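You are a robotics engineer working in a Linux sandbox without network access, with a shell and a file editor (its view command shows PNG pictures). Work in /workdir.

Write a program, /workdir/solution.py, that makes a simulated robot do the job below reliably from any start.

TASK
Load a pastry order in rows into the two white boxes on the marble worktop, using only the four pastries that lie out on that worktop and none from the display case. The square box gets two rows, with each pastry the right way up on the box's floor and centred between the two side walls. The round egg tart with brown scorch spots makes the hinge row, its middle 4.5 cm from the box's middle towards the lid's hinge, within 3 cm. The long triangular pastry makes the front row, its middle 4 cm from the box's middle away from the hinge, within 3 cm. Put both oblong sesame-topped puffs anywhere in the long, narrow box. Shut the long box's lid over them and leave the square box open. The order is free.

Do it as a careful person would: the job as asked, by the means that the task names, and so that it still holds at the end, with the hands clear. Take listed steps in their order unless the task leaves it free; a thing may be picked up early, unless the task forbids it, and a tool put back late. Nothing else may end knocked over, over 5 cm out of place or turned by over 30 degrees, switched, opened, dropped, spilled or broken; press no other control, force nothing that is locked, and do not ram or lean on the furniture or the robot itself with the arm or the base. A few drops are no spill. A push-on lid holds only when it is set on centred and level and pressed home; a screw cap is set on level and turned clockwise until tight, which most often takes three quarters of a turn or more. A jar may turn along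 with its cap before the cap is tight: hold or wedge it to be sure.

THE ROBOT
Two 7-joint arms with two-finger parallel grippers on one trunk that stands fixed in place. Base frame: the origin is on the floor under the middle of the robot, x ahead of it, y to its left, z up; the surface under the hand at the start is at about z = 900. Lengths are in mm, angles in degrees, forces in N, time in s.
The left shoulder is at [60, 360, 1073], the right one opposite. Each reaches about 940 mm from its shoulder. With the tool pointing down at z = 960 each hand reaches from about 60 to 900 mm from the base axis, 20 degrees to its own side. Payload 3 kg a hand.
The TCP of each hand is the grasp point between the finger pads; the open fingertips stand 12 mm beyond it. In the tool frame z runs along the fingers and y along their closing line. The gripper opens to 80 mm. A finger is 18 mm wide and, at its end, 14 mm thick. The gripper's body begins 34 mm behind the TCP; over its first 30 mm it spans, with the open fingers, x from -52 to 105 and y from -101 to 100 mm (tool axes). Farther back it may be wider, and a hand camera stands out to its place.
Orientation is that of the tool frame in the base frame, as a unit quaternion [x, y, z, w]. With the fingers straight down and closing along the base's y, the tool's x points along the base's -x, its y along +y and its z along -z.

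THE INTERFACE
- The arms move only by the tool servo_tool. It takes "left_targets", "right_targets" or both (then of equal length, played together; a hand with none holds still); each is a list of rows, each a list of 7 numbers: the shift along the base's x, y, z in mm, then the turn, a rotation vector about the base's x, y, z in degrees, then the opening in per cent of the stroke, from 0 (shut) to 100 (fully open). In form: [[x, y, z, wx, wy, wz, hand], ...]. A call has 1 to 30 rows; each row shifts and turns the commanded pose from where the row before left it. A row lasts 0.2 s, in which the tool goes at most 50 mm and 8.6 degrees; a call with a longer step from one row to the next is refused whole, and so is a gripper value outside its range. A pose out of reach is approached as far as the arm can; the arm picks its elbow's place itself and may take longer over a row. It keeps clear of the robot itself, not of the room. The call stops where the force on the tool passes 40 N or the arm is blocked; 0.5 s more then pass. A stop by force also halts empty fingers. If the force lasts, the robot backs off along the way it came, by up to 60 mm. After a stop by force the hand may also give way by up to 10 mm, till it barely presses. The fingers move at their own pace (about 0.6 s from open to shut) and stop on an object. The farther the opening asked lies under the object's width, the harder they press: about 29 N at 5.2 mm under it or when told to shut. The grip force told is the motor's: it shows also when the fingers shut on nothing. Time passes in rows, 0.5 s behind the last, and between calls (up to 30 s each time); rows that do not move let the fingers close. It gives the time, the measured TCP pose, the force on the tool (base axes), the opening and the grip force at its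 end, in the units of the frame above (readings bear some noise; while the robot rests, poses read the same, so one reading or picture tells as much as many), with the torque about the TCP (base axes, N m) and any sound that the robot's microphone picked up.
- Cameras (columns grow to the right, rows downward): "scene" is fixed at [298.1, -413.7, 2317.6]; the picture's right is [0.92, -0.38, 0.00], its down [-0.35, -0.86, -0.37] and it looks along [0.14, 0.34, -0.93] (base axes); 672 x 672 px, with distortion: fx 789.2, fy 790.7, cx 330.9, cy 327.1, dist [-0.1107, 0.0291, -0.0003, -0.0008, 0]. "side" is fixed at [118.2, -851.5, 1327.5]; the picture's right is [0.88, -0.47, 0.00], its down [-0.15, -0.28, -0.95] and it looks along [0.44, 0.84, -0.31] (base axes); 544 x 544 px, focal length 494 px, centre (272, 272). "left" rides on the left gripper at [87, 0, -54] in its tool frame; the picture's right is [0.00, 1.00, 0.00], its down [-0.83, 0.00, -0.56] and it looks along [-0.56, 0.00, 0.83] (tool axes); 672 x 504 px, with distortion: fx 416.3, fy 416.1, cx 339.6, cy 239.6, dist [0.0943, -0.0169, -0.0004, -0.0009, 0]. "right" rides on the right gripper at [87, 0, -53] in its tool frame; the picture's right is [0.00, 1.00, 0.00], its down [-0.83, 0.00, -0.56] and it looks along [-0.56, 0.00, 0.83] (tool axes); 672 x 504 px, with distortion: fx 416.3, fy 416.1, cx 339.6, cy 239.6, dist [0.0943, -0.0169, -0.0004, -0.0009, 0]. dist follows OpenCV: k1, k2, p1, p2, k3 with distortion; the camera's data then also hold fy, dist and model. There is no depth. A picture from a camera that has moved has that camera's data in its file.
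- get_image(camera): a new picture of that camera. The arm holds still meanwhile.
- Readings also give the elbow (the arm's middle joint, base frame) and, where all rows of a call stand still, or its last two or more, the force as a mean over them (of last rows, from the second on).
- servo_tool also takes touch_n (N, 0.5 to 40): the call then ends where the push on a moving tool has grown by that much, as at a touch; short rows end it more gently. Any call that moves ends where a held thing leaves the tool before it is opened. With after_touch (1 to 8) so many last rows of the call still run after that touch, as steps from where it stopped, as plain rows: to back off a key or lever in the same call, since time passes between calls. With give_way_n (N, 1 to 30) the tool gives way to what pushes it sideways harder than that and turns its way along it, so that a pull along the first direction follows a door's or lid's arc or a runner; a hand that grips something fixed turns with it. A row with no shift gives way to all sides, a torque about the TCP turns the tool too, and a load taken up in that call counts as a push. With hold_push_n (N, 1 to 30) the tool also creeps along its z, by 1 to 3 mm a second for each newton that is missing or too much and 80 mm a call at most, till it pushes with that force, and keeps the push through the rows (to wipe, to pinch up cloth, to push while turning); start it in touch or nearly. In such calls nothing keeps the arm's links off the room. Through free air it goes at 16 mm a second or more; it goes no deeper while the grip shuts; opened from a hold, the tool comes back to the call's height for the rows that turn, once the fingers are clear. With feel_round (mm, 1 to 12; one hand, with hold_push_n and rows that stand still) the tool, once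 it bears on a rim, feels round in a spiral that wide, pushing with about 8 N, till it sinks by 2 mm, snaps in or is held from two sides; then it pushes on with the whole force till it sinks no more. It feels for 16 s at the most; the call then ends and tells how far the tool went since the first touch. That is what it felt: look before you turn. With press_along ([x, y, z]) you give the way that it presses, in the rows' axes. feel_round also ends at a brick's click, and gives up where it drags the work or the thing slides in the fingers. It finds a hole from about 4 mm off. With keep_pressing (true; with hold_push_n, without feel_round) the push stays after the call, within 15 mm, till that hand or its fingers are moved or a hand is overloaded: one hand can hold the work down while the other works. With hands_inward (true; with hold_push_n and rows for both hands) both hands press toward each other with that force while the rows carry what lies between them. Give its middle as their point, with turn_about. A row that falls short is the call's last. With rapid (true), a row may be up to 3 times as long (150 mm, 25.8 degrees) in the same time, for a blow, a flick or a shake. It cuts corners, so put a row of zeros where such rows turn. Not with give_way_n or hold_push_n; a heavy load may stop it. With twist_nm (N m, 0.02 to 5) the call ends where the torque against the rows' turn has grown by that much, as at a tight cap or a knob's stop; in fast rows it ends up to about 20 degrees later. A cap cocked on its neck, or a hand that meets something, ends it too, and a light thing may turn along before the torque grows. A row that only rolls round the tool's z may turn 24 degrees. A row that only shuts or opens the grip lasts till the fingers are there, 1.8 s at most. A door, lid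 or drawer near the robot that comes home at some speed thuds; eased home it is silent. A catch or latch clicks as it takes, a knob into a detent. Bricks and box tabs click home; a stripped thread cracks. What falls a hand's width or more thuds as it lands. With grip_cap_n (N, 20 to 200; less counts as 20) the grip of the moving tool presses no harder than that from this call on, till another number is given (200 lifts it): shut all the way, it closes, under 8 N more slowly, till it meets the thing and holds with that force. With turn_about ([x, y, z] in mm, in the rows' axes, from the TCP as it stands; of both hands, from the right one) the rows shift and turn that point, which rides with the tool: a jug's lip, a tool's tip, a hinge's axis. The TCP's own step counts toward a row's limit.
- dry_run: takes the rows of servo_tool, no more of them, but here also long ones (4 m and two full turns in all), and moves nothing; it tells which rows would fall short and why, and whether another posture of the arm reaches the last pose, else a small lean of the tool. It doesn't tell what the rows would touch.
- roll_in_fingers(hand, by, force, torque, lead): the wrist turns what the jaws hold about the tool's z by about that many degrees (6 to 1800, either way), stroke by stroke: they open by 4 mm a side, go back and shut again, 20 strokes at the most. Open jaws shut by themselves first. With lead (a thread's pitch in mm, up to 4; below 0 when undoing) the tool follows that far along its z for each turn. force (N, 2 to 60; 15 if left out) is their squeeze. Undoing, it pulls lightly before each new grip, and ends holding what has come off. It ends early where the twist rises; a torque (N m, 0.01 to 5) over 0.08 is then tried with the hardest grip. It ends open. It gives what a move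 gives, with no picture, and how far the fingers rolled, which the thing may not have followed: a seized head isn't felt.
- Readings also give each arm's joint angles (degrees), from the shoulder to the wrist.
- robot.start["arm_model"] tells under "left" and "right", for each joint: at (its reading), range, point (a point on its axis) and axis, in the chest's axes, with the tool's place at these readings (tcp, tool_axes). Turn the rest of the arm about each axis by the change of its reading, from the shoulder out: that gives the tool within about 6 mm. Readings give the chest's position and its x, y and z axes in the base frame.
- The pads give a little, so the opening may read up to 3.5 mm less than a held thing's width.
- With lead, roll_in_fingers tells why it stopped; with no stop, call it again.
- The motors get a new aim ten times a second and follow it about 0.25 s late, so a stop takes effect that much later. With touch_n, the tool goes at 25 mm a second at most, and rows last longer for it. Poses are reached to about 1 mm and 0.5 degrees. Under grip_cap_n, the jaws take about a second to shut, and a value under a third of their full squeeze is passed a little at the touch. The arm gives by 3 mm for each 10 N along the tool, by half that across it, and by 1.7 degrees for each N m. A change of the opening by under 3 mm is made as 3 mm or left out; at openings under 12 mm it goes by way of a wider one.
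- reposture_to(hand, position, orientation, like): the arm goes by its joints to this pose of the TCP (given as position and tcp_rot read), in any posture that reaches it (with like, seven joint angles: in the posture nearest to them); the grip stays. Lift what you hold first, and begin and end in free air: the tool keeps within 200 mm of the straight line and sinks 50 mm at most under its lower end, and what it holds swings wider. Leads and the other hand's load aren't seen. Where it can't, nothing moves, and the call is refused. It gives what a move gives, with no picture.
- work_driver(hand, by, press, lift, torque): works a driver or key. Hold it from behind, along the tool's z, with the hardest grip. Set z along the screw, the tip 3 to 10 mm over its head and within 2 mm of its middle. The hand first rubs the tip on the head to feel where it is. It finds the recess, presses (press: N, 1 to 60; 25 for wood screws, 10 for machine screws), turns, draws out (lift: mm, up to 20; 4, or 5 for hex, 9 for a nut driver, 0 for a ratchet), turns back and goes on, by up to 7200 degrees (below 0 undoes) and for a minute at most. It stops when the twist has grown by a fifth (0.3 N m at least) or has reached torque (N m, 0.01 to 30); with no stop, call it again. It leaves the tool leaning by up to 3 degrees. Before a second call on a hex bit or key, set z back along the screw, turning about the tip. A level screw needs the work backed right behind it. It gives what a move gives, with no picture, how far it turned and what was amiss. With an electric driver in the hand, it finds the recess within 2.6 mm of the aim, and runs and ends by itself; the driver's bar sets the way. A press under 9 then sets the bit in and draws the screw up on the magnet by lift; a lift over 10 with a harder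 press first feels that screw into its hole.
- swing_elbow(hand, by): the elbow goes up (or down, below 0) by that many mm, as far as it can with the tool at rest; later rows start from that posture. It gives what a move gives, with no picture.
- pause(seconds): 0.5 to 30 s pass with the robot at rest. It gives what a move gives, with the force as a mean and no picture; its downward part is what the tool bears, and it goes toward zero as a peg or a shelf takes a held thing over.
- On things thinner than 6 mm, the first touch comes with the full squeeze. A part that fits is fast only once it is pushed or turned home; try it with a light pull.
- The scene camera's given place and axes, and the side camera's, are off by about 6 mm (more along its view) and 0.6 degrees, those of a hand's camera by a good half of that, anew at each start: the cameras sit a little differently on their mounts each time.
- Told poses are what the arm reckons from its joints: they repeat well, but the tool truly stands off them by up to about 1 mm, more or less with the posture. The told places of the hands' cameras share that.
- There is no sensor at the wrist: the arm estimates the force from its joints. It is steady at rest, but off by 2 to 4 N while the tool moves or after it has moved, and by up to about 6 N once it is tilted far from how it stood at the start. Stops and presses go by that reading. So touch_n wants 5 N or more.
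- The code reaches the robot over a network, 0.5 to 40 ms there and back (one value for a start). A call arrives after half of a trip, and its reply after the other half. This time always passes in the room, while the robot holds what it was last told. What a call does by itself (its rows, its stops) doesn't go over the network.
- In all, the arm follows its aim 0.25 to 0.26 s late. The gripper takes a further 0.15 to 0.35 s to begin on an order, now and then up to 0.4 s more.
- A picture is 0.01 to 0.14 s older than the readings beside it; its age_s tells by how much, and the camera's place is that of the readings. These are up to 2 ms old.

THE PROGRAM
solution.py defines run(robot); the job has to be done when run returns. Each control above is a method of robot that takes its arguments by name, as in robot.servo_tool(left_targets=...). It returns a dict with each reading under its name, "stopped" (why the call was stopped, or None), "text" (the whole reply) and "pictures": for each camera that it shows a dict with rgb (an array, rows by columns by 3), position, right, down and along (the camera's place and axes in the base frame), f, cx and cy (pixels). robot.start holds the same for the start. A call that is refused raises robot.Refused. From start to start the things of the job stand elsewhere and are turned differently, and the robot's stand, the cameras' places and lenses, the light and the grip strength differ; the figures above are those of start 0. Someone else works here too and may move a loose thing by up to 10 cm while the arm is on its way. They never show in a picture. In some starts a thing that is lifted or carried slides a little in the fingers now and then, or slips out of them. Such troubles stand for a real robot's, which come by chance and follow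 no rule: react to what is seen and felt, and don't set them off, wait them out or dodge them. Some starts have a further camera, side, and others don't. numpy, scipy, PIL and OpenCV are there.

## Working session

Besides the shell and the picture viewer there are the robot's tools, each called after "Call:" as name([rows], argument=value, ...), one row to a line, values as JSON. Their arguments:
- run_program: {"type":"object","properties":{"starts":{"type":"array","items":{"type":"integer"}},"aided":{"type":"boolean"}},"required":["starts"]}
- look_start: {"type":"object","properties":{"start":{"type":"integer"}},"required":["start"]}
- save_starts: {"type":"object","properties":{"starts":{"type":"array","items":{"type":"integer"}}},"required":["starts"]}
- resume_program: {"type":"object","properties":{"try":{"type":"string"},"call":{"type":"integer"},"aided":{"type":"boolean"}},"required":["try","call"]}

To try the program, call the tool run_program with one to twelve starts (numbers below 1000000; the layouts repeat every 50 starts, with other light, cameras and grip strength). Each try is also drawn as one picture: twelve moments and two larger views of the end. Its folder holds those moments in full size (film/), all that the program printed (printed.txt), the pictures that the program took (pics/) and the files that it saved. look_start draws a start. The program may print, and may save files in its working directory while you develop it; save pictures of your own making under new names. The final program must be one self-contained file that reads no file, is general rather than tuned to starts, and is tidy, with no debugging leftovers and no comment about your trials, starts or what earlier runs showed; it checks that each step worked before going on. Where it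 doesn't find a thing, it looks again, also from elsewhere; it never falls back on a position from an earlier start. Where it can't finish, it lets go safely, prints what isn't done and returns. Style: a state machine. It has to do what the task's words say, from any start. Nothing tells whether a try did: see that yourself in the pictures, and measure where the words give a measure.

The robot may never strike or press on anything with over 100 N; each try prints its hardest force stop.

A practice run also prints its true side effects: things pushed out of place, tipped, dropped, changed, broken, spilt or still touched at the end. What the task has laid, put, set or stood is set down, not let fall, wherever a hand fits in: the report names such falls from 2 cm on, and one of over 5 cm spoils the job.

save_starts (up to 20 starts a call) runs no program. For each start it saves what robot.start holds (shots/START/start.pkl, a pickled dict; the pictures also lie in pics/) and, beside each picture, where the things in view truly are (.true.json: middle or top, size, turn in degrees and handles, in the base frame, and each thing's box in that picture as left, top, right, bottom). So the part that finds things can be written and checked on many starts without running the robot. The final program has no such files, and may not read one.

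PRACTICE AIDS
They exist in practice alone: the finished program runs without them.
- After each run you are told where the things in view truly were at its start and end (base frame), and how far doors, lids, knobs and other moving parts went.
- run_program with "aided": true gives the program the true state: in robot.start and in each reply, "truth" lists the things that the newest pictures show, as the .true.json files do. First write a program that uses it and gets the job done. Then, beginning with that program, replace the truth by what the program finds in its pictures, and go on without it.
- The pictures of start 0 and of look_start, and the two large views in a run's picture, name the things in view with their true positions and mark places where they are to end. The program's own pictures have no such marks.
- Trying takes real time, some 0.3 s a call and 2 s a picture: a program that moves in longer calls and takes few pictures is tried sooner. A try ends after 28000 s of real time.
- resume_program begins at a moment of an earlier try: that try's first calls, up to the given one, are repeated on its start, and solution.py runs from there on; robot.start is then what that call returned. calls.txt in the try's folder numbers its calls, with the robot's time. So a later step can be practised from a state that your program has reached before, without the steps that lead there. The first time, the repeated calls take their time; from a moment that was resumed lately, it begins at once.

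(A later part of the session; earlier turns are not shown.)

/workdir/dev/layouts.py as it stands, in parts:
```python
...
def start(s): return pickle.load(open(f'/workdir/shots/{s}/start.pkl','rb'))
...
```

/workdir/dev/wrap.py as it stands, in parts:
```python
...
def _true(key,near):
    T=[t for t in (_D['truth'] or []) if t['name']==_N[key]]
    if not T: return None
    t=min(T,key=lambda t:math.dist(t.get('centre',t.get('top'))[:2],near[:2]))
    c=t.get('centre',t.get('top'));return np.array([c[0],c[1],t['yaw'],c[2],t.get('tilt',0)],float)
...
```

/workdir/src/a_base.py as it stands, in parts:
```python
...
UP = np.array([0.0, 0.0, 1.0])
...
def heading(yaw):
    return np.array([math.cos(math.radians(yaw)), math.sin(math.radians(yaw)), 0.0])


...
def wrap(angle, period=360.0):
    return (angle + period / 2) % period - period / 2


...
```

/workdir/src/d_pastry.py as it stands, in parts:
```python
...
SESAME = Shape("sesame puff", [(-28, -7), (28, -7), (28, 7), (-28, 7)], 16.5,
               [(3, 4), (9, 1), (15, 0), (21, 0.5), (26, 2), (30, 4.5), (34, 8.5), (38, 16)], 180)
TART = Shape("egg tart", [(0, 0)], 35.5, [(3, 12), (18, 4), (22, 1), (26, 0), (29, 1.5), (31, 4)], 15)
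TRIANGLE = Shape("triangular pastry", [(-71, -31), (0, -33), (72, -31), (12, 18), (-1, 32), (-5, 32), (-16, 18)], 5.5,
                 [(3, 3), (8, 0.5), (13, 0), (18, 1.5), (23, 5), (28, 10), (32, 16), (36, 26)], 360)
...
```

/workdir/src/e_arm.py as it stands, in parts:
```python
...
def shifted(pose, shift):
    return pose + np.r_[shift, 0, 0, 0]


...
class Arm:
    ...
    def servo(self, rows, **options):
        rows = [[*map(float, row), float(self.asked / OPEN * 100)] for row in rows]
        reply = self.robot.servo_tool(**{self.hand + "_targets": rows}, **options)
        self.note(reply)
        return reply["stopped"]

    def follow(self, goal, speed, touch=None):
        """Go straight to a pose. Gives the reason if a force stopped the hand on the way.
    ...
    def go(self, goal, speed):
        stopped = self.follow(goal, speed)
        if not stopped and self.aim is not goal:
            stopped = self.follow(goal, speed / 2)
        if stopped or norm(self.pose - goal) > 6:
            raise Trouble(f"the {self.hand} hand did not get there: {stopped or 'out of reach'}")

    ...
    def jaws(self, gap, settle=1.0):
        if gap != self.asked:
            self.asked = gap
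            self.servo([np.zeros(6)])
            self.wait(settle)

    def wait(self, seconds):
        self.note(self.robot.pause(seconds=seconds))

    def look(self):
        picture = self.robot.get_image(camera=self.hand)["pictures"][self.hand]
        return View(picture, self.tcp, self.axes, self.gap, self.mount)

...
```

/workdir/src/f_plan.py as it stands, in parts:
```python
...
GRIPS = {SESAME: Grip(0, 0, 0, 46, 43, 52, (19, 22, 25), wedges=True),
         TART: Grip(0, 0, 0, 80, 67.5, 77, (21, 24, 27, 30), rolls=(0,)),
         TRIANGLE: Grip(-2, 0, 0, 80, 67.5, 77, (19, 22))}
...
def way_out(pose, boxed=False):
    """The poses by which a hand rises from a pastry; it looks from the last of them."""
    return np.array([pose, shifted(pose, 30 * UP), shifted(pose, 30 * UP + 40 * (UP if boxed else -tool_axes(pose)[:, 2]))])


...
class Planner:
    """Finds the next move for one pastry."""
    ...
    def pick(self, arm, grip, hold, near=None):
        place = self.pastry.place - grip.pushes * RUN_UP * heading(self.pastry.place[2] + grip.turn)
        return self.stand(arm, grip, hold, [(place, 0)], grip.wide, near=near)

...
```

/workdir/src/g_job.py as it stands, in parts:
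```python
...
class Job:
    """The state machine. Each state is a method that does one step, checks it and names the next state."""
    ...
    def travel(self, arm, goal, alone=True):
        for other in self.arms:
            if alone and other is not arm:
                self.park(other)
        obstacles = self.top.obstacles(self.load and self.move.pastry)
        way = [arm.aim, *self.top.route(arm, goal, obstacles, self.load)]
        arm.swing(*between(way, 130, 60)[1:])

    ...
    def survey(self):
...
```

Call:
run_program(starts=[11,20,30,17], aided=true)

```text
start 11: the program ran to its end; ended at 1006 s after 517 calls; force stops 0; side effects: none; picture: runs/016_start11/film.png
truly, at the start (base frame, mm): portuguese egg tart middle [657.0, 243.0, 915.0], turned 12.0 degrees; four-tart box top [568.0, 18.0, 901.0], turned -97.0 degrees; curry puff middle [465.0, 323.0, 918.0], turned -97.0 degrees; sesame pork puff middle [410.0, -244.0, 919.0], turned 119.0 degrees; long puff box top [559.0, -384.0, 901.0], turned -97.0 degrees; sesame pork puff middle [352.0, -399.0, 919.0], turned 176.0 degrees; long puff box lid middle [616.0, -391.0, 1008.0], turned to 98.0 degrees (shut 0.0, open 115.0); four-tart box lid middle [698.0, 2.0, 1038.0], turned to 115.0 degrees (shut 0.0, open 115.0); four-tart box middle [568.0, 18.0, 925.0], turned -97.0 degrees; long puff box middle [559.0, -384.0, 926.0], turned -97.0 degrees; tongs middle [487.0, -603.0, 915.0], turned -7.0 degrees
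truly, at the end (base frame, mm): portuguese egg tart middle [657.0, 243.0, 915.0], turned 12.0 degrees; four-tart box top [568.0, 18.0, 901.0], turned -97.0 degrees; curry puff middle [465.0, 323.0, 918.0], turned -97.0 degrees; sesame pork puff middle [405.0, -253.0, 919.0], turned 134.0 degrees; long puff box top [559.0, -384.0, 901.0], turned -97.0 degrees; sesame pork puff middle [336.0, -394.0, 919.0], turned 166.0 degrees; long puff box lid middle [616.0, -391.0, 1008.0], turned to 98.0 degrees (shut 0.0, open 115.0); long puff box middle [559.0, -384.0, 926.0], turned -97.0 degrees; tongs middle [487.0, -603.0, 915.0], turned -7.0 degrees
truly, parts that move: long puff box lid turns from 0 (shut) to 115 (open) degrees: 98 at the start, 98 to 98 on the way, 98 at the end; four-tart box lid turns from 0 (shut) to 115 (open) degrees: 115 at the start, 115 to 115 on the way, 115 at the end

start 20: the program ran to its end; ended at 1016 s after 521 calls; force stops 0; side effects: none; picture: runs/016_start20/film.png
truly, at the start (base frame, mm): portuguese egg tart middle [579.0, 453.0, 915.0], turned 98.0 degrees; four-tart box top [573.0, 179.0, 901.0], turned 91.0 degrees; curry puff middle [420.0, 431.0, 918.0], turned -95.0 degrees; sesame pork puff middle [422.0, -26.0, 919.0], turned -153.0 degrees; long puff box top [621.0, -87.0, 901.0], turned -45.0 degrees; sesame pork puff middle [376.0, -229.0, 919.0], turned -2.0 degrees; long puff box lid middle [662.0, -47.0, 1008.0], turned to 98.0 degrees (shut 0.0, open 115.0); four-tart box lid middle [442.0, 177.0, 1038.0], turned to 115.0 degrees (shut 0.0, open 115.0); four-tart box middle [573.0, 179.0, 925.0], turned 91.0 degrees; long puff box middle [621.0, -87.0, 926.0], turned -45.0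 degrees; tongs middle [525.0, -363.0, 915.0], turned -5.0 degrees
truly, at the end (base frame, mm): portuguese egg tart middle [579.0, 453.0, 915.0], turned 98.0 degrees; four-tart box top [573.0, 179.0, 901.0], turned 91.0 degrees; curry puff middle [420.0, 431.0, 918.0], turned -95.0 degrees; sesame pork puff middle [430.0, -21.0, 919.0], turned -150.0 degrees; long puff box top [621.0, -87.0, 901.0], turned -45.0 degrees; sesame pork puff middle [372.0, -230.0, 919.0], turned 0.0 degrees; long puff box lid middle [662.0, -47.0, 1008.0], turned to 98.0 degrees (shut 0.0, open 115.0); tongs middle [525.0, -363.0, 915.0], turned -5.0 degrees; long puff box middle [621.0, -87.0, 926.0], turned -45.0 degrees; deep steel pan middle [573.0, -92.0, 713.0], turned -95.0 degrees; four-tart box lid middle [442.0, 177.0, 1038.0], turned to 115.0 degrees (shut 0.0, open 115.0)
truly, parts that move: long puff box lid turns from 0 (shut) to 115 (open) degrees: 98 at the start, 98 to 98 on the way, 98 at the end; four-tart box lid turns from 0 (shut) to 115 (open) degrees: 115 at the start, 115 to 115 on the way, 115 at the end

start 30: the program ran to its end; ended at 12 s after 12 calls; force stops 0; side effects: none; picture: runs/016_start30/film.png
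truly, at the start (base frame, mm): portuguese egg tart middle [646.0, 396.0, 915.0], turned -68.0 degrees; four-tart box top [632.0, 160.0, 901.0], turned -18.0 degrees; curry puff middle [535.0, 430.0, 918.0], turned -90.0 degrees; sesame pork puff middle [510.0, -83.0, 919.0], turned 69.0 degrees; long puff box top [697.0, -202.0, 901.0], turned 4.0 degrees; sesame pork puff middle [467.0, -263.0, 919.0], turned 1.0 degrees; long puff box lid middle [693.0, -145.0, 1008.0], turned to 98.0 degrees (shut 0.0, open 115.0); four-tart box lid middle [671.0, 285.0, 1038.0], turned to 115.0 degrees (shut 0.0, open 115.0); tongs middle [611.0, -383.0, 915.0], turned 0.0 degrees; four-tart box middle [632.0, 160.0, 925.0], turned -18.0 degrees; long puff box middle [697.0, -202.0, 926.0], turned 4.0 degrees
truly, at the end (base frame, mm): portuguese egg tart middle [646.0, 396.0, 915.0], turned -68.0 degrees; four-tart box top [632.0, 160.0, 901.0], turned -18.0 degrees; curry puff middle [535.0, 430.0, 918.0], turned -90.0 degrees; sesame pork puff middle [510.0, -83.0, 919.0], turned 69.0 degrees; long puff box top [697.0, -202.0, 901.0], turned 4.0 degrees; sesame pork puff middle [467.0, -263.0, 919.0], turned 1.0 degrees; long puff box lid middle [693.0, -145.0, 1008.0], turned to 98.0 degrees (shut 0.0, open 115.0)
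truly, parts that move: long puff box lid turns from 0 (shut) to 115 (open) degrees: 98 at the start, 98 to 98 on the way, 98 at the end; four-tart box lid turns from 0 (shut) to 115 (open) degrees: 115 at the start, 115 to 115 on the way, 115 at the end
EXCEPTION

start 17: the program ran to its end; ended at 994 s after 522 calls; force stops 0; side effects: none; picture: runs/016_start17/film.png
truly, at the start (base frame, mm): portuguese egg tart middle [535.0, 397.0, 915.0], turned -133.0 degrees; four-tart box top [649.0, 194.0, 901.0], turned 91.0 degrees; curry puff middle [355.0, 534.0, 918.0], turned -83.0 degrees; sesame pork puff middle [506.0, -107.0, 919.0], turned -114.0 degrees; long puff box top [742.0, -157.0, 901.0], turned -83.0 degrees; sesame pork puff middle [452.0, -394.0, 919.0], turned -64.0 degrees; long puff box lid middle [799.0, -150.0, 1008.0], turned to 98.0 degrees (shut 0.0, open 115.0); four-tart box lid middle [519.0, 191.0, 1038.0], turned to 115.0 degrees (shut 0.0, open 115.0); long puff box middle [742.0, -157.0, 926.0], turned -83.0 degrees; four-tart box middle [649.0, 194.0, 925.0], turned 91.0 degrees; tongs middle [724.0, -386.0, 915.0], turned 7.0 degrees
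truly, at the end (base frame, mm): portuguese egg tart middle [535.0, 397.0, 915.0], turned -133.0 degrees; four-tart box top [649.0, 194.0, 901.0], turned 91.0 degrees; curry puff middle [355.0, 534.0, 918.0], turned -83.0 degrees; sesame pork puff middle [514.0, -92.0, 919.0], turned -107.0 degrees; long puff box top [742.0, -157.0, 901.0], turned -83.0 degrees; sesame pork puff middle [461.0, -397.0, 919.0], turned -58.0 degrees; long puff box lid middle [799.0, -150.0, 1008.0], turned to 98.0 degrees (shut 0.0, open 115.0); tongs middle [724.0, -386.0, 915.0], turned 7.0 degrees; long puff box middle [742.0, -157.0, 926.0], turned -83.0 degrees
truly, parts that move: long puff box lid turns from 0 (shut) to 115 (open) degrees: 98 at the start, 98 to 98 on the way, 98 at the end; four-tart box lid turns from 0 (shut) to 115 (open) degrees: 115 at the start, 115 to 115 on the way, 115 at the end
```

```bash
cd /workdir; tail -4 runs/016_start30/out.txt | head -2; for s in 11 20 17; do for part in 1 2; do echo "-- $s/$part"; grep '| g0' runs/016_start$s/out.txt | if [ $part = 1 ]; then head -12; else tail -12; fi | sed 's/^\[[^]]*\] gap //; s/Fz [^ ]* //; s/gaps //; s/, /,/g; s/ d \[.*//' | sort; done; done
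```

```text
SURVEY call 0 t=0
  found [('ses', [510.0, -83.0, 69.0]), ('ses', [467.0, -263.0, 1.0]), ('egg', [646.0, 396.0, -68.0]), ('tri', [535.0, 430.0, -90.0])] [array([632., 160., -18.]), array([ 697., -202.,    4.])] 756 [array([ 0.8, -0.8, -2.2]), array([ 0.1, -2.2, -3.3])] cpu 0
-- 11/1
43.2 z22 +0 v2 | g0 43.3  [43.3,43.3,43.3,43.3] sq 1.1 up 1.3 z 935 tilt 0
43.2 z22 +0 v4 | g0 43.7  [43.3,43.3,43.3,43.3] sq 1.3 up 1.3 z 934 tilt 0
43.2 z22 +1.2 v4 | g0 42.9  [43.3,43.3,43.3,43.3] sq 0.9 up 0.8 z 934 tilt 0
43.2 z25 +0 v2 | g0 43.3  [43.3,43.3,43.3,43.3] sq 1.3 up 0.0 z 919 tilt 0
43.2 z25 +0 v4 | g0 42.9  [43.3,43.3,43.3,43.3] sq 1.5 up 1.4 z 935 tilt 0
43.2 z25 +1.2 v4 | g0 42.9  [43.3,43.3,43.3,43.3] sq 1.5 up 1.2 z 934 tilt 0
44.2 z22 +0 v2 | g0 44.5  [44.1,44.1,44.1,44.1] sq 0.6 up 0.8 z 935 tilt 0
44.2 z22 +0 v4 | g0 44.1  [44.1,44.1,44.1,44.1] sq 0.8 up 0.2 z 935 tilt 0
44.2 z22 +1.2 v4 | g0 44.1  [44.5,44.5,44.5,44.5] sq 1.2 up 0.8 z 934 tilt 0
44.2 z25 +0 v2 | g0 44.5  [44.1,44.1,44.1,44.1] sq 1.0 up 1.2 z 935 tilt 0
44.2 z25 +0 v4 | g0 44.5  [44.5,44.5,44.5,44.5] sq 0.4 up 0.1 z 919 tilt 0
44.2 z25 +1.2 v4 | g0 44.5  [44.5,44.5,44.5,44.5] sq 0.6 up 0.1 z 919 tilt 0
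-- 11/2
43.2 z22 +0 v2 | g0 43.3  [43.3,43.3,43.3,43.3] sq 1.1 up 1.0 z 931 tilt 20
43.2 z22 +0 v4 | g0 43.3  [43.3,43.3,43.3,43.3] sq 1.0 up 1.3 z 933 tilt 16
43.2 z22 +1.2 v4 | g0 43.7  [44.1,44.1,44.1,44.1] sq 0.9 up 0.9 z 933 tilt 15
43.2 z25 +0 v2 | g0 43.3  [43.3,43.3,43.3,43.3] sq 1.3 up 1.3 z 931 tilt 20
43.2 z25 +0 v4 | g0 43.3  [43.3,43.3,43.3,43.3] sq 1.5 up 1.2 z 931 tilt 20
43.2 z25 +1.2 v4 | g0 43.3  [43.7,43.7,43.7,43.7] sq 1.4 up 0.7 z 930 tilt 18
44.2 z22 +0 v2 | g0 44.5  [44.1,44.1,44.1,44.1] sq 0.9 up 0.0 z 919 tilt 0
44.2 z22 +0 v4 | g0 44.1  [44.5,44.1,44.1,44.1] sq 0.7 up 0.5 z 928 tilt 15
44.2 z22 +1.2 v4 | g0 44.5  [44.5,44.5,44.5,44.5] sq 0.2 up 0.1 z 919 tilt 0
44.2 z25 +0 v2 | g0 44.1  [44.5,44.5,44.5,44.5] sq 0.5 up 0.1 z 919 tilt 0
44.2 z25 +0 v4 | g0 44.1  [44.1,44.1,44.1,44.1] sq 0.9 up 0.1 z 919 tilt 0
44.2 z25 +1.2 v4 | g0 43.7  [44.1,44.1,44.1,44.1] sq 1.0 up 0.5 z 929 tilt 17
-- 20/1
43.2 z22 +0 v2 | g0 43.6  [43.3,43.3,43.3,43.3] sq 1.4 up 1.3 z 935 tilt 0
43.2 z22 +0 v4 | g0 43.3  [43.4,43.4,43.4,43.4] sq 0.9 up 1.0 z 929 tilt 15
43.2 z22 +1.2 v4 | g0 43.6  [43.9,43.8,43.9,43.8] sq 0.7 up 1.0 z 934 tilt 2
43.2 z25 +0 v2 | g0 43.6  [43.2,43.2,43.2,43.2] sq 1.0 up 1.1 z 935 tilt 0
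43.2 z25 +0 v4 | g0 43.2  [41.5,41.5,41.5,41.5] sq 1.8 up 1.9 z 935 tilt 0
43.2 z25 +1.2 v4 | g0 43.0  [43.6,43.4,43.4,43.4] sq 0.7 up 1.2 z 935 tilt 0
44.2 z22 +0 v2 | g0 43.8  [44.2,44.2,44.2,44.1] sq 0.8 up 0.5 z 934 tilt 4
44.2 z22 +0 v4 | g0 44.3  [44.9,44.2,44.1,44.1] sq 0.9 up 0.9 z 933 tilt 6
44.2 z22 +1.2 v4 | g0 43.9  [44.5,44.3,44.3,44.3] sq 1.3 up 0.7 z 935 tilt 2
44.2 z25 +0 v2 | g0 44.2  [44.5,44.5,44.5,44.5] sq 0.4 up 0.0 z 919 tilt 0
44.2 z25 +0 v4 | g0 44.2  [38.2,44.7,45.0,44.3] sq 1.4 up 0.1 z 919 tilt 0
44.2 z25 +1.2 v4 | g0 44.5  [44.7,44.6,44.6,44.6] sq 0.6 up 0.1 z 919 tilt 0
-- 20/2
43.2 z22 +0 v2 | g0 43.2  [43.6,43.6,43.6,43.6] sq 1.1 up 1.0 z 935 tilt 0
43.2 z22 +0 v4 | g0 42.8  [43.3,43.3,43.3,43.3] sq 1.3 up 1.6 z 935 tilt 0
43.2 z22 +1.2 v4 | g0 43.6  [43.9,43.9,43.9,43.9] sq 0.8 up 0.3 z 919 tilt 0
43.2 z25 +0 v2 | g0 43.2  [43.6,43.4,43.6,43.6] sq 1.2 up 0.3 z 919 tilt 0
43.2 z25 +0 v4 | g0 43.6  [43.3,43.4,43.4,43.3] sq 1.2 up 0.1 z 919 tilt 0
43.2 z25 +1.2 v4 | g0 43.2  [43.7,43.6,43.6,43.6] sq 0.5 up 0.0 z 919 tilt 0
44.2 z22 +0 v2 | g0 44.1  [44.5,44.5,44.5,44.5] sq 0.6 up 0.6 z 919 tilt 0
44.2 z22 +0 v4 | g0 43.9 STOP [43.9,43.9,43.9,43.9] sq 0.1 up 0.3 z 919 tilt 0
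44.2 z22 +1.2 v4 | g0 43.8  [44.3,44.2,44.2,44.2] sq 1.2 up 0.5 z 919 tilt 0
44.2 z25 +0 v2 | g0 44.5  [44.3,44.2,44.2,44.2] sq 0.3 up 0.1 z 919 tilt 0
44.2 z25 +0 v4 | g0 44.3  [44.2,44.1,44.1,44.1] sq 0.8 up 0.0 z 919 tilt 0
44.2 z25 +1.2 v4 | g0 44.6  [44.9,44.9,44.9,44.9] sq 0.6 up 0.1 z 919 tilt 0
-- 17/1
43.2 z22 +0 v2 | g0 43.8  [43.6,43.1,43.3,36.3] sq 5.2 up 0.4 z 919 tilt 0
43.2 z22 +0 v4 | g0 43.1  [43.3,43.3,43.3,43.3] sq 1.1 up 0.8 z 935 tilt 0
43.2 z22 +1.2 v4 | g0 43.3  [43.8,43.6,43.6,43.6] sq 1.3 up 1.6 z 934 tilt 0
43.2 z25 +0 v2 | g0 42.9  [43.1,43.1,43.1,43.1] sq 1.6 up 2.0 z 935 tilt 0
43.2 z25 +0 v4 | g0 43.1  [43.6,43.3,43.3,43.3] sq 1.7 up 1.5 z 935 tilt 0
43.2 z25 +1.2 v4 | g0 43.6  [43.8,43.8,43.8,43.8] sq 1.3 up 1.0 z 935 tilt 0
44.2 z22 +0 v2 | g0 44.0  [44.2,44.2,44.2,44.2] sq 1.4 up 1.1 z 934 tilt 0
44.2 z22 +0 v4 | g0 44.4  [44.4,44.7,36.5,44.2] sq 3.2 up 0.4 z 919 tilt 0
44.2 z22 +1.2 v4 | g0 44.2  [44.4,44.4,44.4,44.4] sq 0.8 up 0.8 z 935 tilt 0
44.2 z25 +0 v2 | g0 44.7  [44.0,44.0,44.0,44.0] sq 1.3 up 1.3 z 935 tilt 0
44.2 z25 +0 v4 | g0 44.4  [44.7,44.0,44.0,44.0] sq 0.5 up 0.1 z 919 tilt 0
44.2 z25 +1.2 v4 | g0 44.4  [44.7,44.7,44.7,44.7] sq 1.0 up 1.1 z 935 tilt 0
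-- 17/2
43.2 z22 +0 v2 | g0 43.3  [43.3,43.1,43.1,43.1] sq 1.4 up 0.2 z 919 tilt 0
43.2 z22 +0 v4 | g0 43.3  [43.1,43.1,43.1,43.1] sq 0.9 up 0.7 z 935 tilt 1
43.2 z22 +1.2 v4 | g0 43.1  [43.3,43.3,43.3,43.3] sq 1.3 up 0.9 z 935 tilt 0
43.2 z25 +0 v2 | g0 43.6  [42.9,42.9,42.9,42.9] sq 0.7 up 0.1 z 919 tilt 0
43.2 z25 +0 v4 | g0 43.1  [43.3,43.3,43.3,43.3] sq 0.3 up 0.0 z 919 tilt 0
43.2 z25 +1.2 v4 | g0 43.1  [43.3,43.3,43.3,43.3] sq 0.7 up 0.1 z 919 tilt 0
44.2 z22 +0 v2 | g0 44.4  [43.8,43.8,43.8,43.8] sq 0.6 up 0.1 z 919 tilt 0
44.2 z22 +0 v4 | g0 44.7  [44.0,44.0,44.0,44.0] sq 0.4 up 0.3 z 919 tilt 0
44.2 z22 +1.2 v4 | g0 44.2  [44.4,44.4,44.4,44.4] sq 0.7 up 0.4 z 919 tilt 0
44.2 z25 +0 v2 | g0 44.0  [44.0,44.0,44.0,44.0] sq 0.1 up 0.1 z 919 tilt 0
44.2 z25 +0 v4 | g0 44.0  [44.2,44.2,44.2,44.2] sq 0.3 up 0.1 z 919 tilt 0
44.2 z25 +1.2 v4 | g0 44.0  [44.0,44.0,44.0,44.0] sq 0.2 up 0.0 z 919 tilt 0
```

```bash
cd /workdir && grep '| g0' runs/016_start17/out.txt | sed 's/^\[[^]]*\] gap //; s/gaps //; s/, /,/g' | awk '{print $1,$2,$3,$9,$10,$12,$16}' | tr '\n' ';'; echo; for d in 010_start0 010_start100; do grep -v 'right go\|right grip\|repos' runs/$d/out.txt | sed 's/T sesame pork puff//; s/\[[0-9.]*, [0-9.]*\] \[.*$//; s/\.0//g' | tr -s ' \n' ' ' | sed 's/=====/\n/g' | head -5 | cut -c1-330; echo; done; tail -8 runs/016_start30/out.txt | head -3 | cut -c1-200; cat runs/016_start30/printed.txt | head -3 | cut -c1-200
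```

```text
44.2 z22 +0 0.0 [44.2,44.2,44.2,44.2] 1.4 934;43.2 z22 +1.2 2.2 [43.8,43.6,43.6,43.6] 1.3 934;44.2 z25 +0 1.2 [44.0,44.0,44.0,44.0] 1.3 935;43.2 z25 +0 0.8 [43.6,43.3,43.3,43.3] 1.7 935;43.2 z25 +1.2 1.0 [43.8,43.8,43.8,43.8] 1.3 935;43.2 z25 +0 2.9 [43.1,43.1,43.1,43.1] 1.6 935;44.2 z22 +1.2 2.5 [44.4,44.4,44.4,44.4] 0.8 935;44.2 z25 +1.2 1.9 [44.7,44.7,44.7,44.7] 1.0 935;43.2 z22 +0 0.5 [43.6,43.1,43.3,36.3] 5.2 919;44.2 z22 +0 -0.6 [44.4,44.7,36.5,44.2] 3.2 919;44.2 z25 +0 0.6 [44.7,44.0,44.0,44.0] 0.5 919;43.2 z22 +0 1.1 [43.3,43.3,43.3,43.3] 1.1 935;44.2 z22 +0 -0.2 [43.8,43.8,43.8,43.8] 0.6 919;43.2 z22 +1.2 2.2 [43.3,43.3,43.3,43.3] 1.3 935;43.2 z22 +0 1.5 [43.1,43.1,43.1,43.1] 0.9 935;44.2 z25 +0 0.7 [44.2,44.2,44.2,44.2] 0.3 919;44.2 z22 +1.2 0.5 [44.4,44.4,44.4,44.4] 0.7 919;44.2 z22 +0 -0.8 [44.0,44.0,44.0,44.0] 0.4 919;43.2 z25 +0 1.4 [43.3,43.3,43.3,43.3] 0.3 919;43.2 z25 +1.2 0.8 [43.3,43.3,43.3,43.3] 0.7 919;43.2 z22 +0 1.5 [43.3,43.1,43.1,43.1] 1.4 919;43.2 z25 +0 2.4 [42.9,42.9,42.9,42.9] 0.7 919;44.2 z25 +1.2 0.1 [44.0,44.0,44.0,44.0] 0.2 919;44.2 z25 +0 0.0 [44.0,44.0,44.0,44.0] 0.1 919;
 [474, -285, 919] -87 0 [474, -285, 919] -87 0 [474, -285, 919] -87 0 
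 w 43 0 43.2 0.8 [0.1, 0.5, 3.1] 43.8 1.5 [0.9, 1.1, 5] [474, -285, 919] -89 0 [474, -285, 937] -89 0 up 43.5 1 [475, -286, 939] -89 0 
 w 42 12 42.6 0.2 [2.3, 0.2, 3.3] 43.2 2.4 [0.5, 0.6, 3.4] [472, -285, 919] -92 0 [473, -283, 932] -89 24 up 42.6 0.6 [474, -283, 932] -91 22 
 w 41 12 41.6 1.1 [-0.2, -0.1, 4.8] 42.2 3.2 [-0.4, 1.4, 5.4] [474, -283, 919] -92 0 [475, -281, 932] -90 24 up 41.6 1.4 [476, -281, 933] -91 24 
 w 40 12 40.3 2.2 [1.6, -1.4, 5.2] 40.3 2 [0.1, -0.8, 1.3] [472, -281, 919] -97 0 [473, -279, 932] -94 24 up 41 0.4 [474, -279, 931] -96 22 

 [478, -283, 919] -87 0 [568, -255, 919] -73 0 [568, -255, 919] -73 0 
 w 43 0 43.3 0.6 [0.8, -0.5, 1.2] 43.7 2 [-0.3, -1.3, 0.7] [568, -255, 919] -75 0 [567, -255, 937] -75 0 up 43.7 1.9 [568, -255, 938] -75 0 
 w 42 12 42.9 1.4 [-0.7, -0.7, 1.4] 43.3 2.4 [-0.5, -1, 3.4] [567, -254, 919] -77 0 [568, -251, 931] -75 21 up 42.9 1 [569, -251, 931] -77 22 
 w 41 12 41.7 1 [-2.3, -1.2, 4.5] 42.5 0.2 [-0.9, -1.4, 3.2] [566, -252, 919] -79 0 [567, -252, 919] -80 0 up 42.1 0 [572, -228, 919] -97 0 
 w 40 12 40.6 2.4 [-1.3, -0.7, 3.3] 41.3 3.7 [0.8, -1.8, 3.9] [569, -224, 919] -98 0 [570, -224, 937] -99 0 up 41 2.1 [569, -224, 939] -98 1 

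SURVEY call 0 t=0
  found [('ses', [510.0, -83.0, 69.0]), ('ses', [467.0, -263.0, 1.0]), ('egg', [646.0, 396.0, -68.0]), ('tri', [535.0, 430.0, -90.0])] [array([632., 160., -18.]), array([ 697., -202.,    4.])] 756 [ar
EXCEPTION
```

```bash
cd /workdir && tail -3 runs/016_start30/out.txt | cut -c1-200; grep -B3 Error runs/016_start30/out.txt | cut -c1-200; cat > dev/g2.py <<'E'
QUICK=True
import random
def _run(robot):
    job=Job(robot);job.survey();top=job.top;random.seed(robot.start['left_position'][0])
    global print
    loud=print;print=lambda *a,**k:None
    def T(arm,p):
        arm.look();return _true(p.shape,p.place)
    try:
      for p in top.pastries:
        S=p.shape is SESAME;arm=job.arms[S];g=GRIPS[p.shape];first=True
        modes=[(gap,z) for gap in(42.3,41.2,40) for z in(15,18,21)] if S else [(gap,z) for gap in(67.5,66,64.5) for z in(16,20)]
        for gap,z in modes:
            hold=(z,0 if p.shape is TRIANGLE else -13,0)
            if first:
                pose=Planner(top,job.arms,p).pick(arm,g,(22,)+hold[1:]).pose;turn=pose[3]-p.place[2]
                job.travel(arm,way_out(pose)[2]);arm.jaws(54 if S else 80)
            for _ in range(1+first):
                t=T(arm,p);p.place=np.r_[t[:2],p.place[2]+wrap(t[2]-p.place[2],180)*(p.shape is not TART)];pose=g.pose(p.place,turn,hold)
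                if S: arm.asked=gap
                arm.follow(np.r_[pose[:2],953,pose[3:]],60)
            first=False
            if t[4]>20: loud('tipped');break
            if S:
                arm.follow(np.r_[pose[:2],944,pose[3:]],20);R=[(arm.gap,arm.squeeze)];arm.asked+=1.0
                st=arm.follow(np.r_[pose[:2],932,pose[3:]],5,12);R.append((arm.gap,arm.squeeze));fz=arm.reply[arm.hand+'_ft_force'][2]
                st=st or arm.follow(pose,7,12)
            else:
                st=arm.follow(pose,60);arm.jaws(gap,0.5);R=[];fz=0
            R.append((arm.gap,arm.squeeze))
            if not S: arm.wait(0.5);R.append((arm.gap,arm.squeeze));arm.asked+=0.8
            arm.wait(0.5);R.append((arm.gap,arm.squeeze))
            arm.follow(shifted(pose,16*UP),40);R.append((arm.gap,arm.squeeze))
            d=np.r_[heading(pose[3])*20,0,0,0];arm.servo([d,-d,-d,d]);R.append((arm.gap,arm.squeeze));arm.aim=arm.pose
            t=T(arm,p)
            loud(f"{p.shape.name[:3]} {gap} z{z} {'STOP' if st else ''} Fz {fz} | {' '.join(str(r[0]) for r in R)} | {' '.join(str(r[1]) for r in R[1:])} | dz {t[3]-916-p.shape.size[2]/2:.0f} tilt {t[4]:.0f}")
            arm.follow(shifted(pose,1*UP),40);arm.jaws(54 if S else 80,0.5);arm.follow(np.r_[pose[:2],953,pose[3:]],100)
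        arm.go(way_out(pose)[2],90)
    finally: print=loud
E
dev/mk "$(cat dev/g2.py)"
```

```text
SURVEY call 0 t=0
  found [('ses', [510.0, -83.0, 69.0]), ('ses', [467.0, -263.0, 1.0]), ('egg', [646.0, 396.0, -68.0]), ('tri', [535.0, 430.0, -90.0])] [array([632., 160., -18.]), array([ 697., -202.,    4.])] 756 [ar
built
```

Call:
run_program(starts=[11,20,17], aided=true)

```text
start 11: the program ran to its end; ended at 481 s after 450 calls; force stops 0; side effects: none; picture: runs/017_start11/film.png
truly, at the start (base frame, mm): portuguese egg tart middle [657.0, 243.0, 915.0], turned 12.0 degrees; four-tart box top [568.0, 18.0, 901.0], turned -97.0 degrees; curry puff middle [465.0, 323.0, 918.0], turned -97.0 degrees; sesame pork puff middle [410.0, -244.0, 919.0], turned 119.0 degrees; long puff box top [559.0, -384.0, 901.0], turned -97.0 degrees; sesame pork puff middle [352.0, -399.0, 919.0], turned 176.0 degrees; long puff box lid middle [616.0, -391.0, 1008.0], turned to 98.0 degrees (shut 0.0, open 115.0); four-tart box lid middle [698.0, 2.0, 1038.0], turned to 115.0 degrees (shut 0.0, open 115.0); four-tart box middle [568.0, 18.0, 925.0], turned -97.0 degrees; long puff box middle [559.0, -384.0, 926.0], turned -97.0 degrees; tongs middle [487.0, -603.0, 915.0], turned -7.0 degrees
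truly, at the end (base frame, mm): portuguese egg tart middle [655.0, 243.0, 915.0], turned 16.0 degrees; four-tart box top [568.0, 18.0, 901.0], turned -97.0 degrees; curry puff middle [469.0, 322.0, 918.0], turned -95.0 degrees; sesame pork puff middle [405.0, -237.0, 919.0], turned 124.0 degrees; long puff box top [559.0, -384.0, 901.0], turned -97.0 degrees; sesame pork puff middle [334.0, -401.0, 919.0], turned 157.0 degrees; long puff box lid middle [616.0, -391.0, 1008.0], turned to 98.0 degrees (shut 0.0, open 115.0); four-tart box middle [568.0, 18.0, 925.0], turned -97.0 degrees; four-tart box lid middle [698.0, 2.0, 1038.0], turned to 115.0 degrees (shut 0.0, open 115.0); tea bag sachet middle [735.0, 614.0, 910.0], turned -97.0 degrees; tea bag sachet middle [809.0, 605.0, 910.0], turned -95.0 degrees
truly, parts that move: long puff box lid turns from 0 (shut) to 115 (open) degrees: 98 at the start, 98 to 98 on the way, 98 at the end; four-tart box lid turns from 0 (shut) to 115 (open) degrees: 115 at the start, 115 to 115 on the way, 115 at the end

start 20: the program ran to its end; ended at 493 s after 451 calls; force stops 0; side effects: none; picture: runs/017_start20/film.png
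truly, at the start (base frame, mm): portuguese egg tart middle [579.0, 453.0, 915.0], turned 98.0 degrees; four-tart box top [573.0, 179.0, 901.0], turned 91.0 degrees; curry puff middle [420.0, 431.0, 918.0], turned -95.0 degrees; sesame pork puff middle [422.0, -26.0, 919.0], turned -153.0 degrees; long puff box top [621.0, -87.0, 901.0], turned -45.0 degrees; sesame pork puff middle [376.0, -229.0, 919.0], turned -2.0 degrees; long puff box lid middle [662.0, -47.0, 1008.0], turned to 98.0 degrees (shut 0.0, open 115.0); four-tart box lid middle [442.0, 177.0, 1038.0], turned to 115.0 degrees (shut 0.0, open 115.0); four-tart box middle [573.0, 179.0, 925.0], turned 91.0 degrees; long puff box middle [621.0, -87.0, 926.0], turned -45.0 degrees; tongs middle [525.0, -363.0, 915.0], turned -5.0 degrees
truly, at the end (base frame, mm): portuguese egg tart middle [579.0, 455.0, 915.0], turned 106.0 degrees; four-tart box top [573.0, 179.0, 901.0], turned 91.0 degrees; curry puff middle [424.0, 434.0, 918.0], turned -91.0 degrees; sesame pork puff middle [440.0, -19.0, 919.0], turned -150.0 degrees; long puff box top [621.0, -87.0, 901.0], turned -45.0 degrees; sesame pork puff middle [363.0, -219.0, 919.0], turned -21.0 degrees; long puff box lid middle [662.0, -47.0, 1008.0], turned to 98.0 degrees (shut 0.0, open 115.0); four-tart box lid middle [442.0, 177.0, 1038.0], turned to 115.0 degrees (shut 0.0, open 115.0); four-tart box middle [573.0, 179.0, 925.0], turned 91.0 degrees; deep steel pan middle [607.0, 326.0, 713.0], turned -95.0 degrees; tea bag sachet middle [708.0, 659.0, 910.0], turned -95.0 degrees; tea bag sachet middle [783.0, 652.0, 910.0], turned -93.0 degrees; tea bag sachet middle [715.0, 738.0, 910.0], turned -96.0 degrees
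truly, parts that move: long puff box lid turns from 0 (shut) to 115 (open) degrees: 98 at the start, 98 to 98 on the way, 98 at the end; four-tart box lid turns from 0 (shut) to 115 (open) degrees: 115 at the start, 115 to 115 on the way, 115 at the end

start 17: the program ran to its end; ended at 478 s after 452 calls; force stops 0; side effects: none; picture: runs/017_start17/film.png
truly, at the start (base frame, mm): portuguese egg tart middle [535.0, 397.0, 915.0], turned -133.0 degrees; four-tart box top [649.0, 194.0, 901.0], turned 91.0 degrees; curry puff middle [355.0, 534.0, 918.0], turned -83.0 degrees; sesame pork puff middle [506.0, -107.0, 919.0], turned -114.0 degrees; long puff box top [742.0, -157.0, 901.0], turned -83.0 degrees; sesame pork puff middle [452.0, -394.0, 919.0], turned -64.0 degrees; long puff box lid middle [799.0, -150.0, 1008.0], turned to 98.0 degrees (shut 0.0, open 115.0); four-tart box lid middle [519.0, 191.0, 1038.0], turned to 115.0 degrees (shut 0.0, open 115.0); long puff box middle [742.0, -157.0, 926.0], turned -83.0 degrees; four-tart box middle [649.0, 194.0, 925.0], turned 91.0 degrees; tongs middle [724.0, -386.0, 915.0], turned 7.0 degrees
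truly, at the end (base frame, mm): portuguese egg tart middle [533.0, 398.0, 915.0], turned -137.0 degrees; four-tart box top [649.0, 194.0, 901.0], turned 91.0 degrees; curry puff middle [358.0, 535.0, 918.0], turned -78.0 degrees; sesame pork puff middle [504.0, -99.0, 919.0], turned -112.0 degrees; long puff box top [742.0, -157.0, 901.0], turned -83.0 degrees; sesame pork puff middle [457.0, -387.0, 919.0], turned -84.0 degrees; long puff box lid middle [799.0, -150.0, 1008.0], turned to 98.0 degrees (shut 0.0, open 115.0); tea bag sachet middle [577.0, 729.0, 910.0], turned -84.0 degrees; tea bag sachet middle [568.0, 809.0, 910.0], turned -84.0 degrees; tea bag sachet middle [651.0, 738.0, 910.0], turned -82.0 degrees; wooden tea box middle [605.0, 813.0, 930.0], turned -83.0 degrees; four-tart box lid middle [519.0, 191.0, 1038.0], turned to 115.0 degrees (shut 0.0, open 115.0); tea bag sachet middle [642.0, 818.0, 910.0], turned -82.0 degrees; tea bag sachet middle [558.0, 888.0, 910.0], turned -85.0 degrees
truly, parts that move: long puff box lid turns from 0 (shut) to 115 (open) degrees: 98 at the start, 98 to 98 on the way, 98 at the end; four-tart box lid turns from 0 (shut) to 115 (open) degrees: 115 at the start, 115 to 115 on the way, 115 at the end
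```

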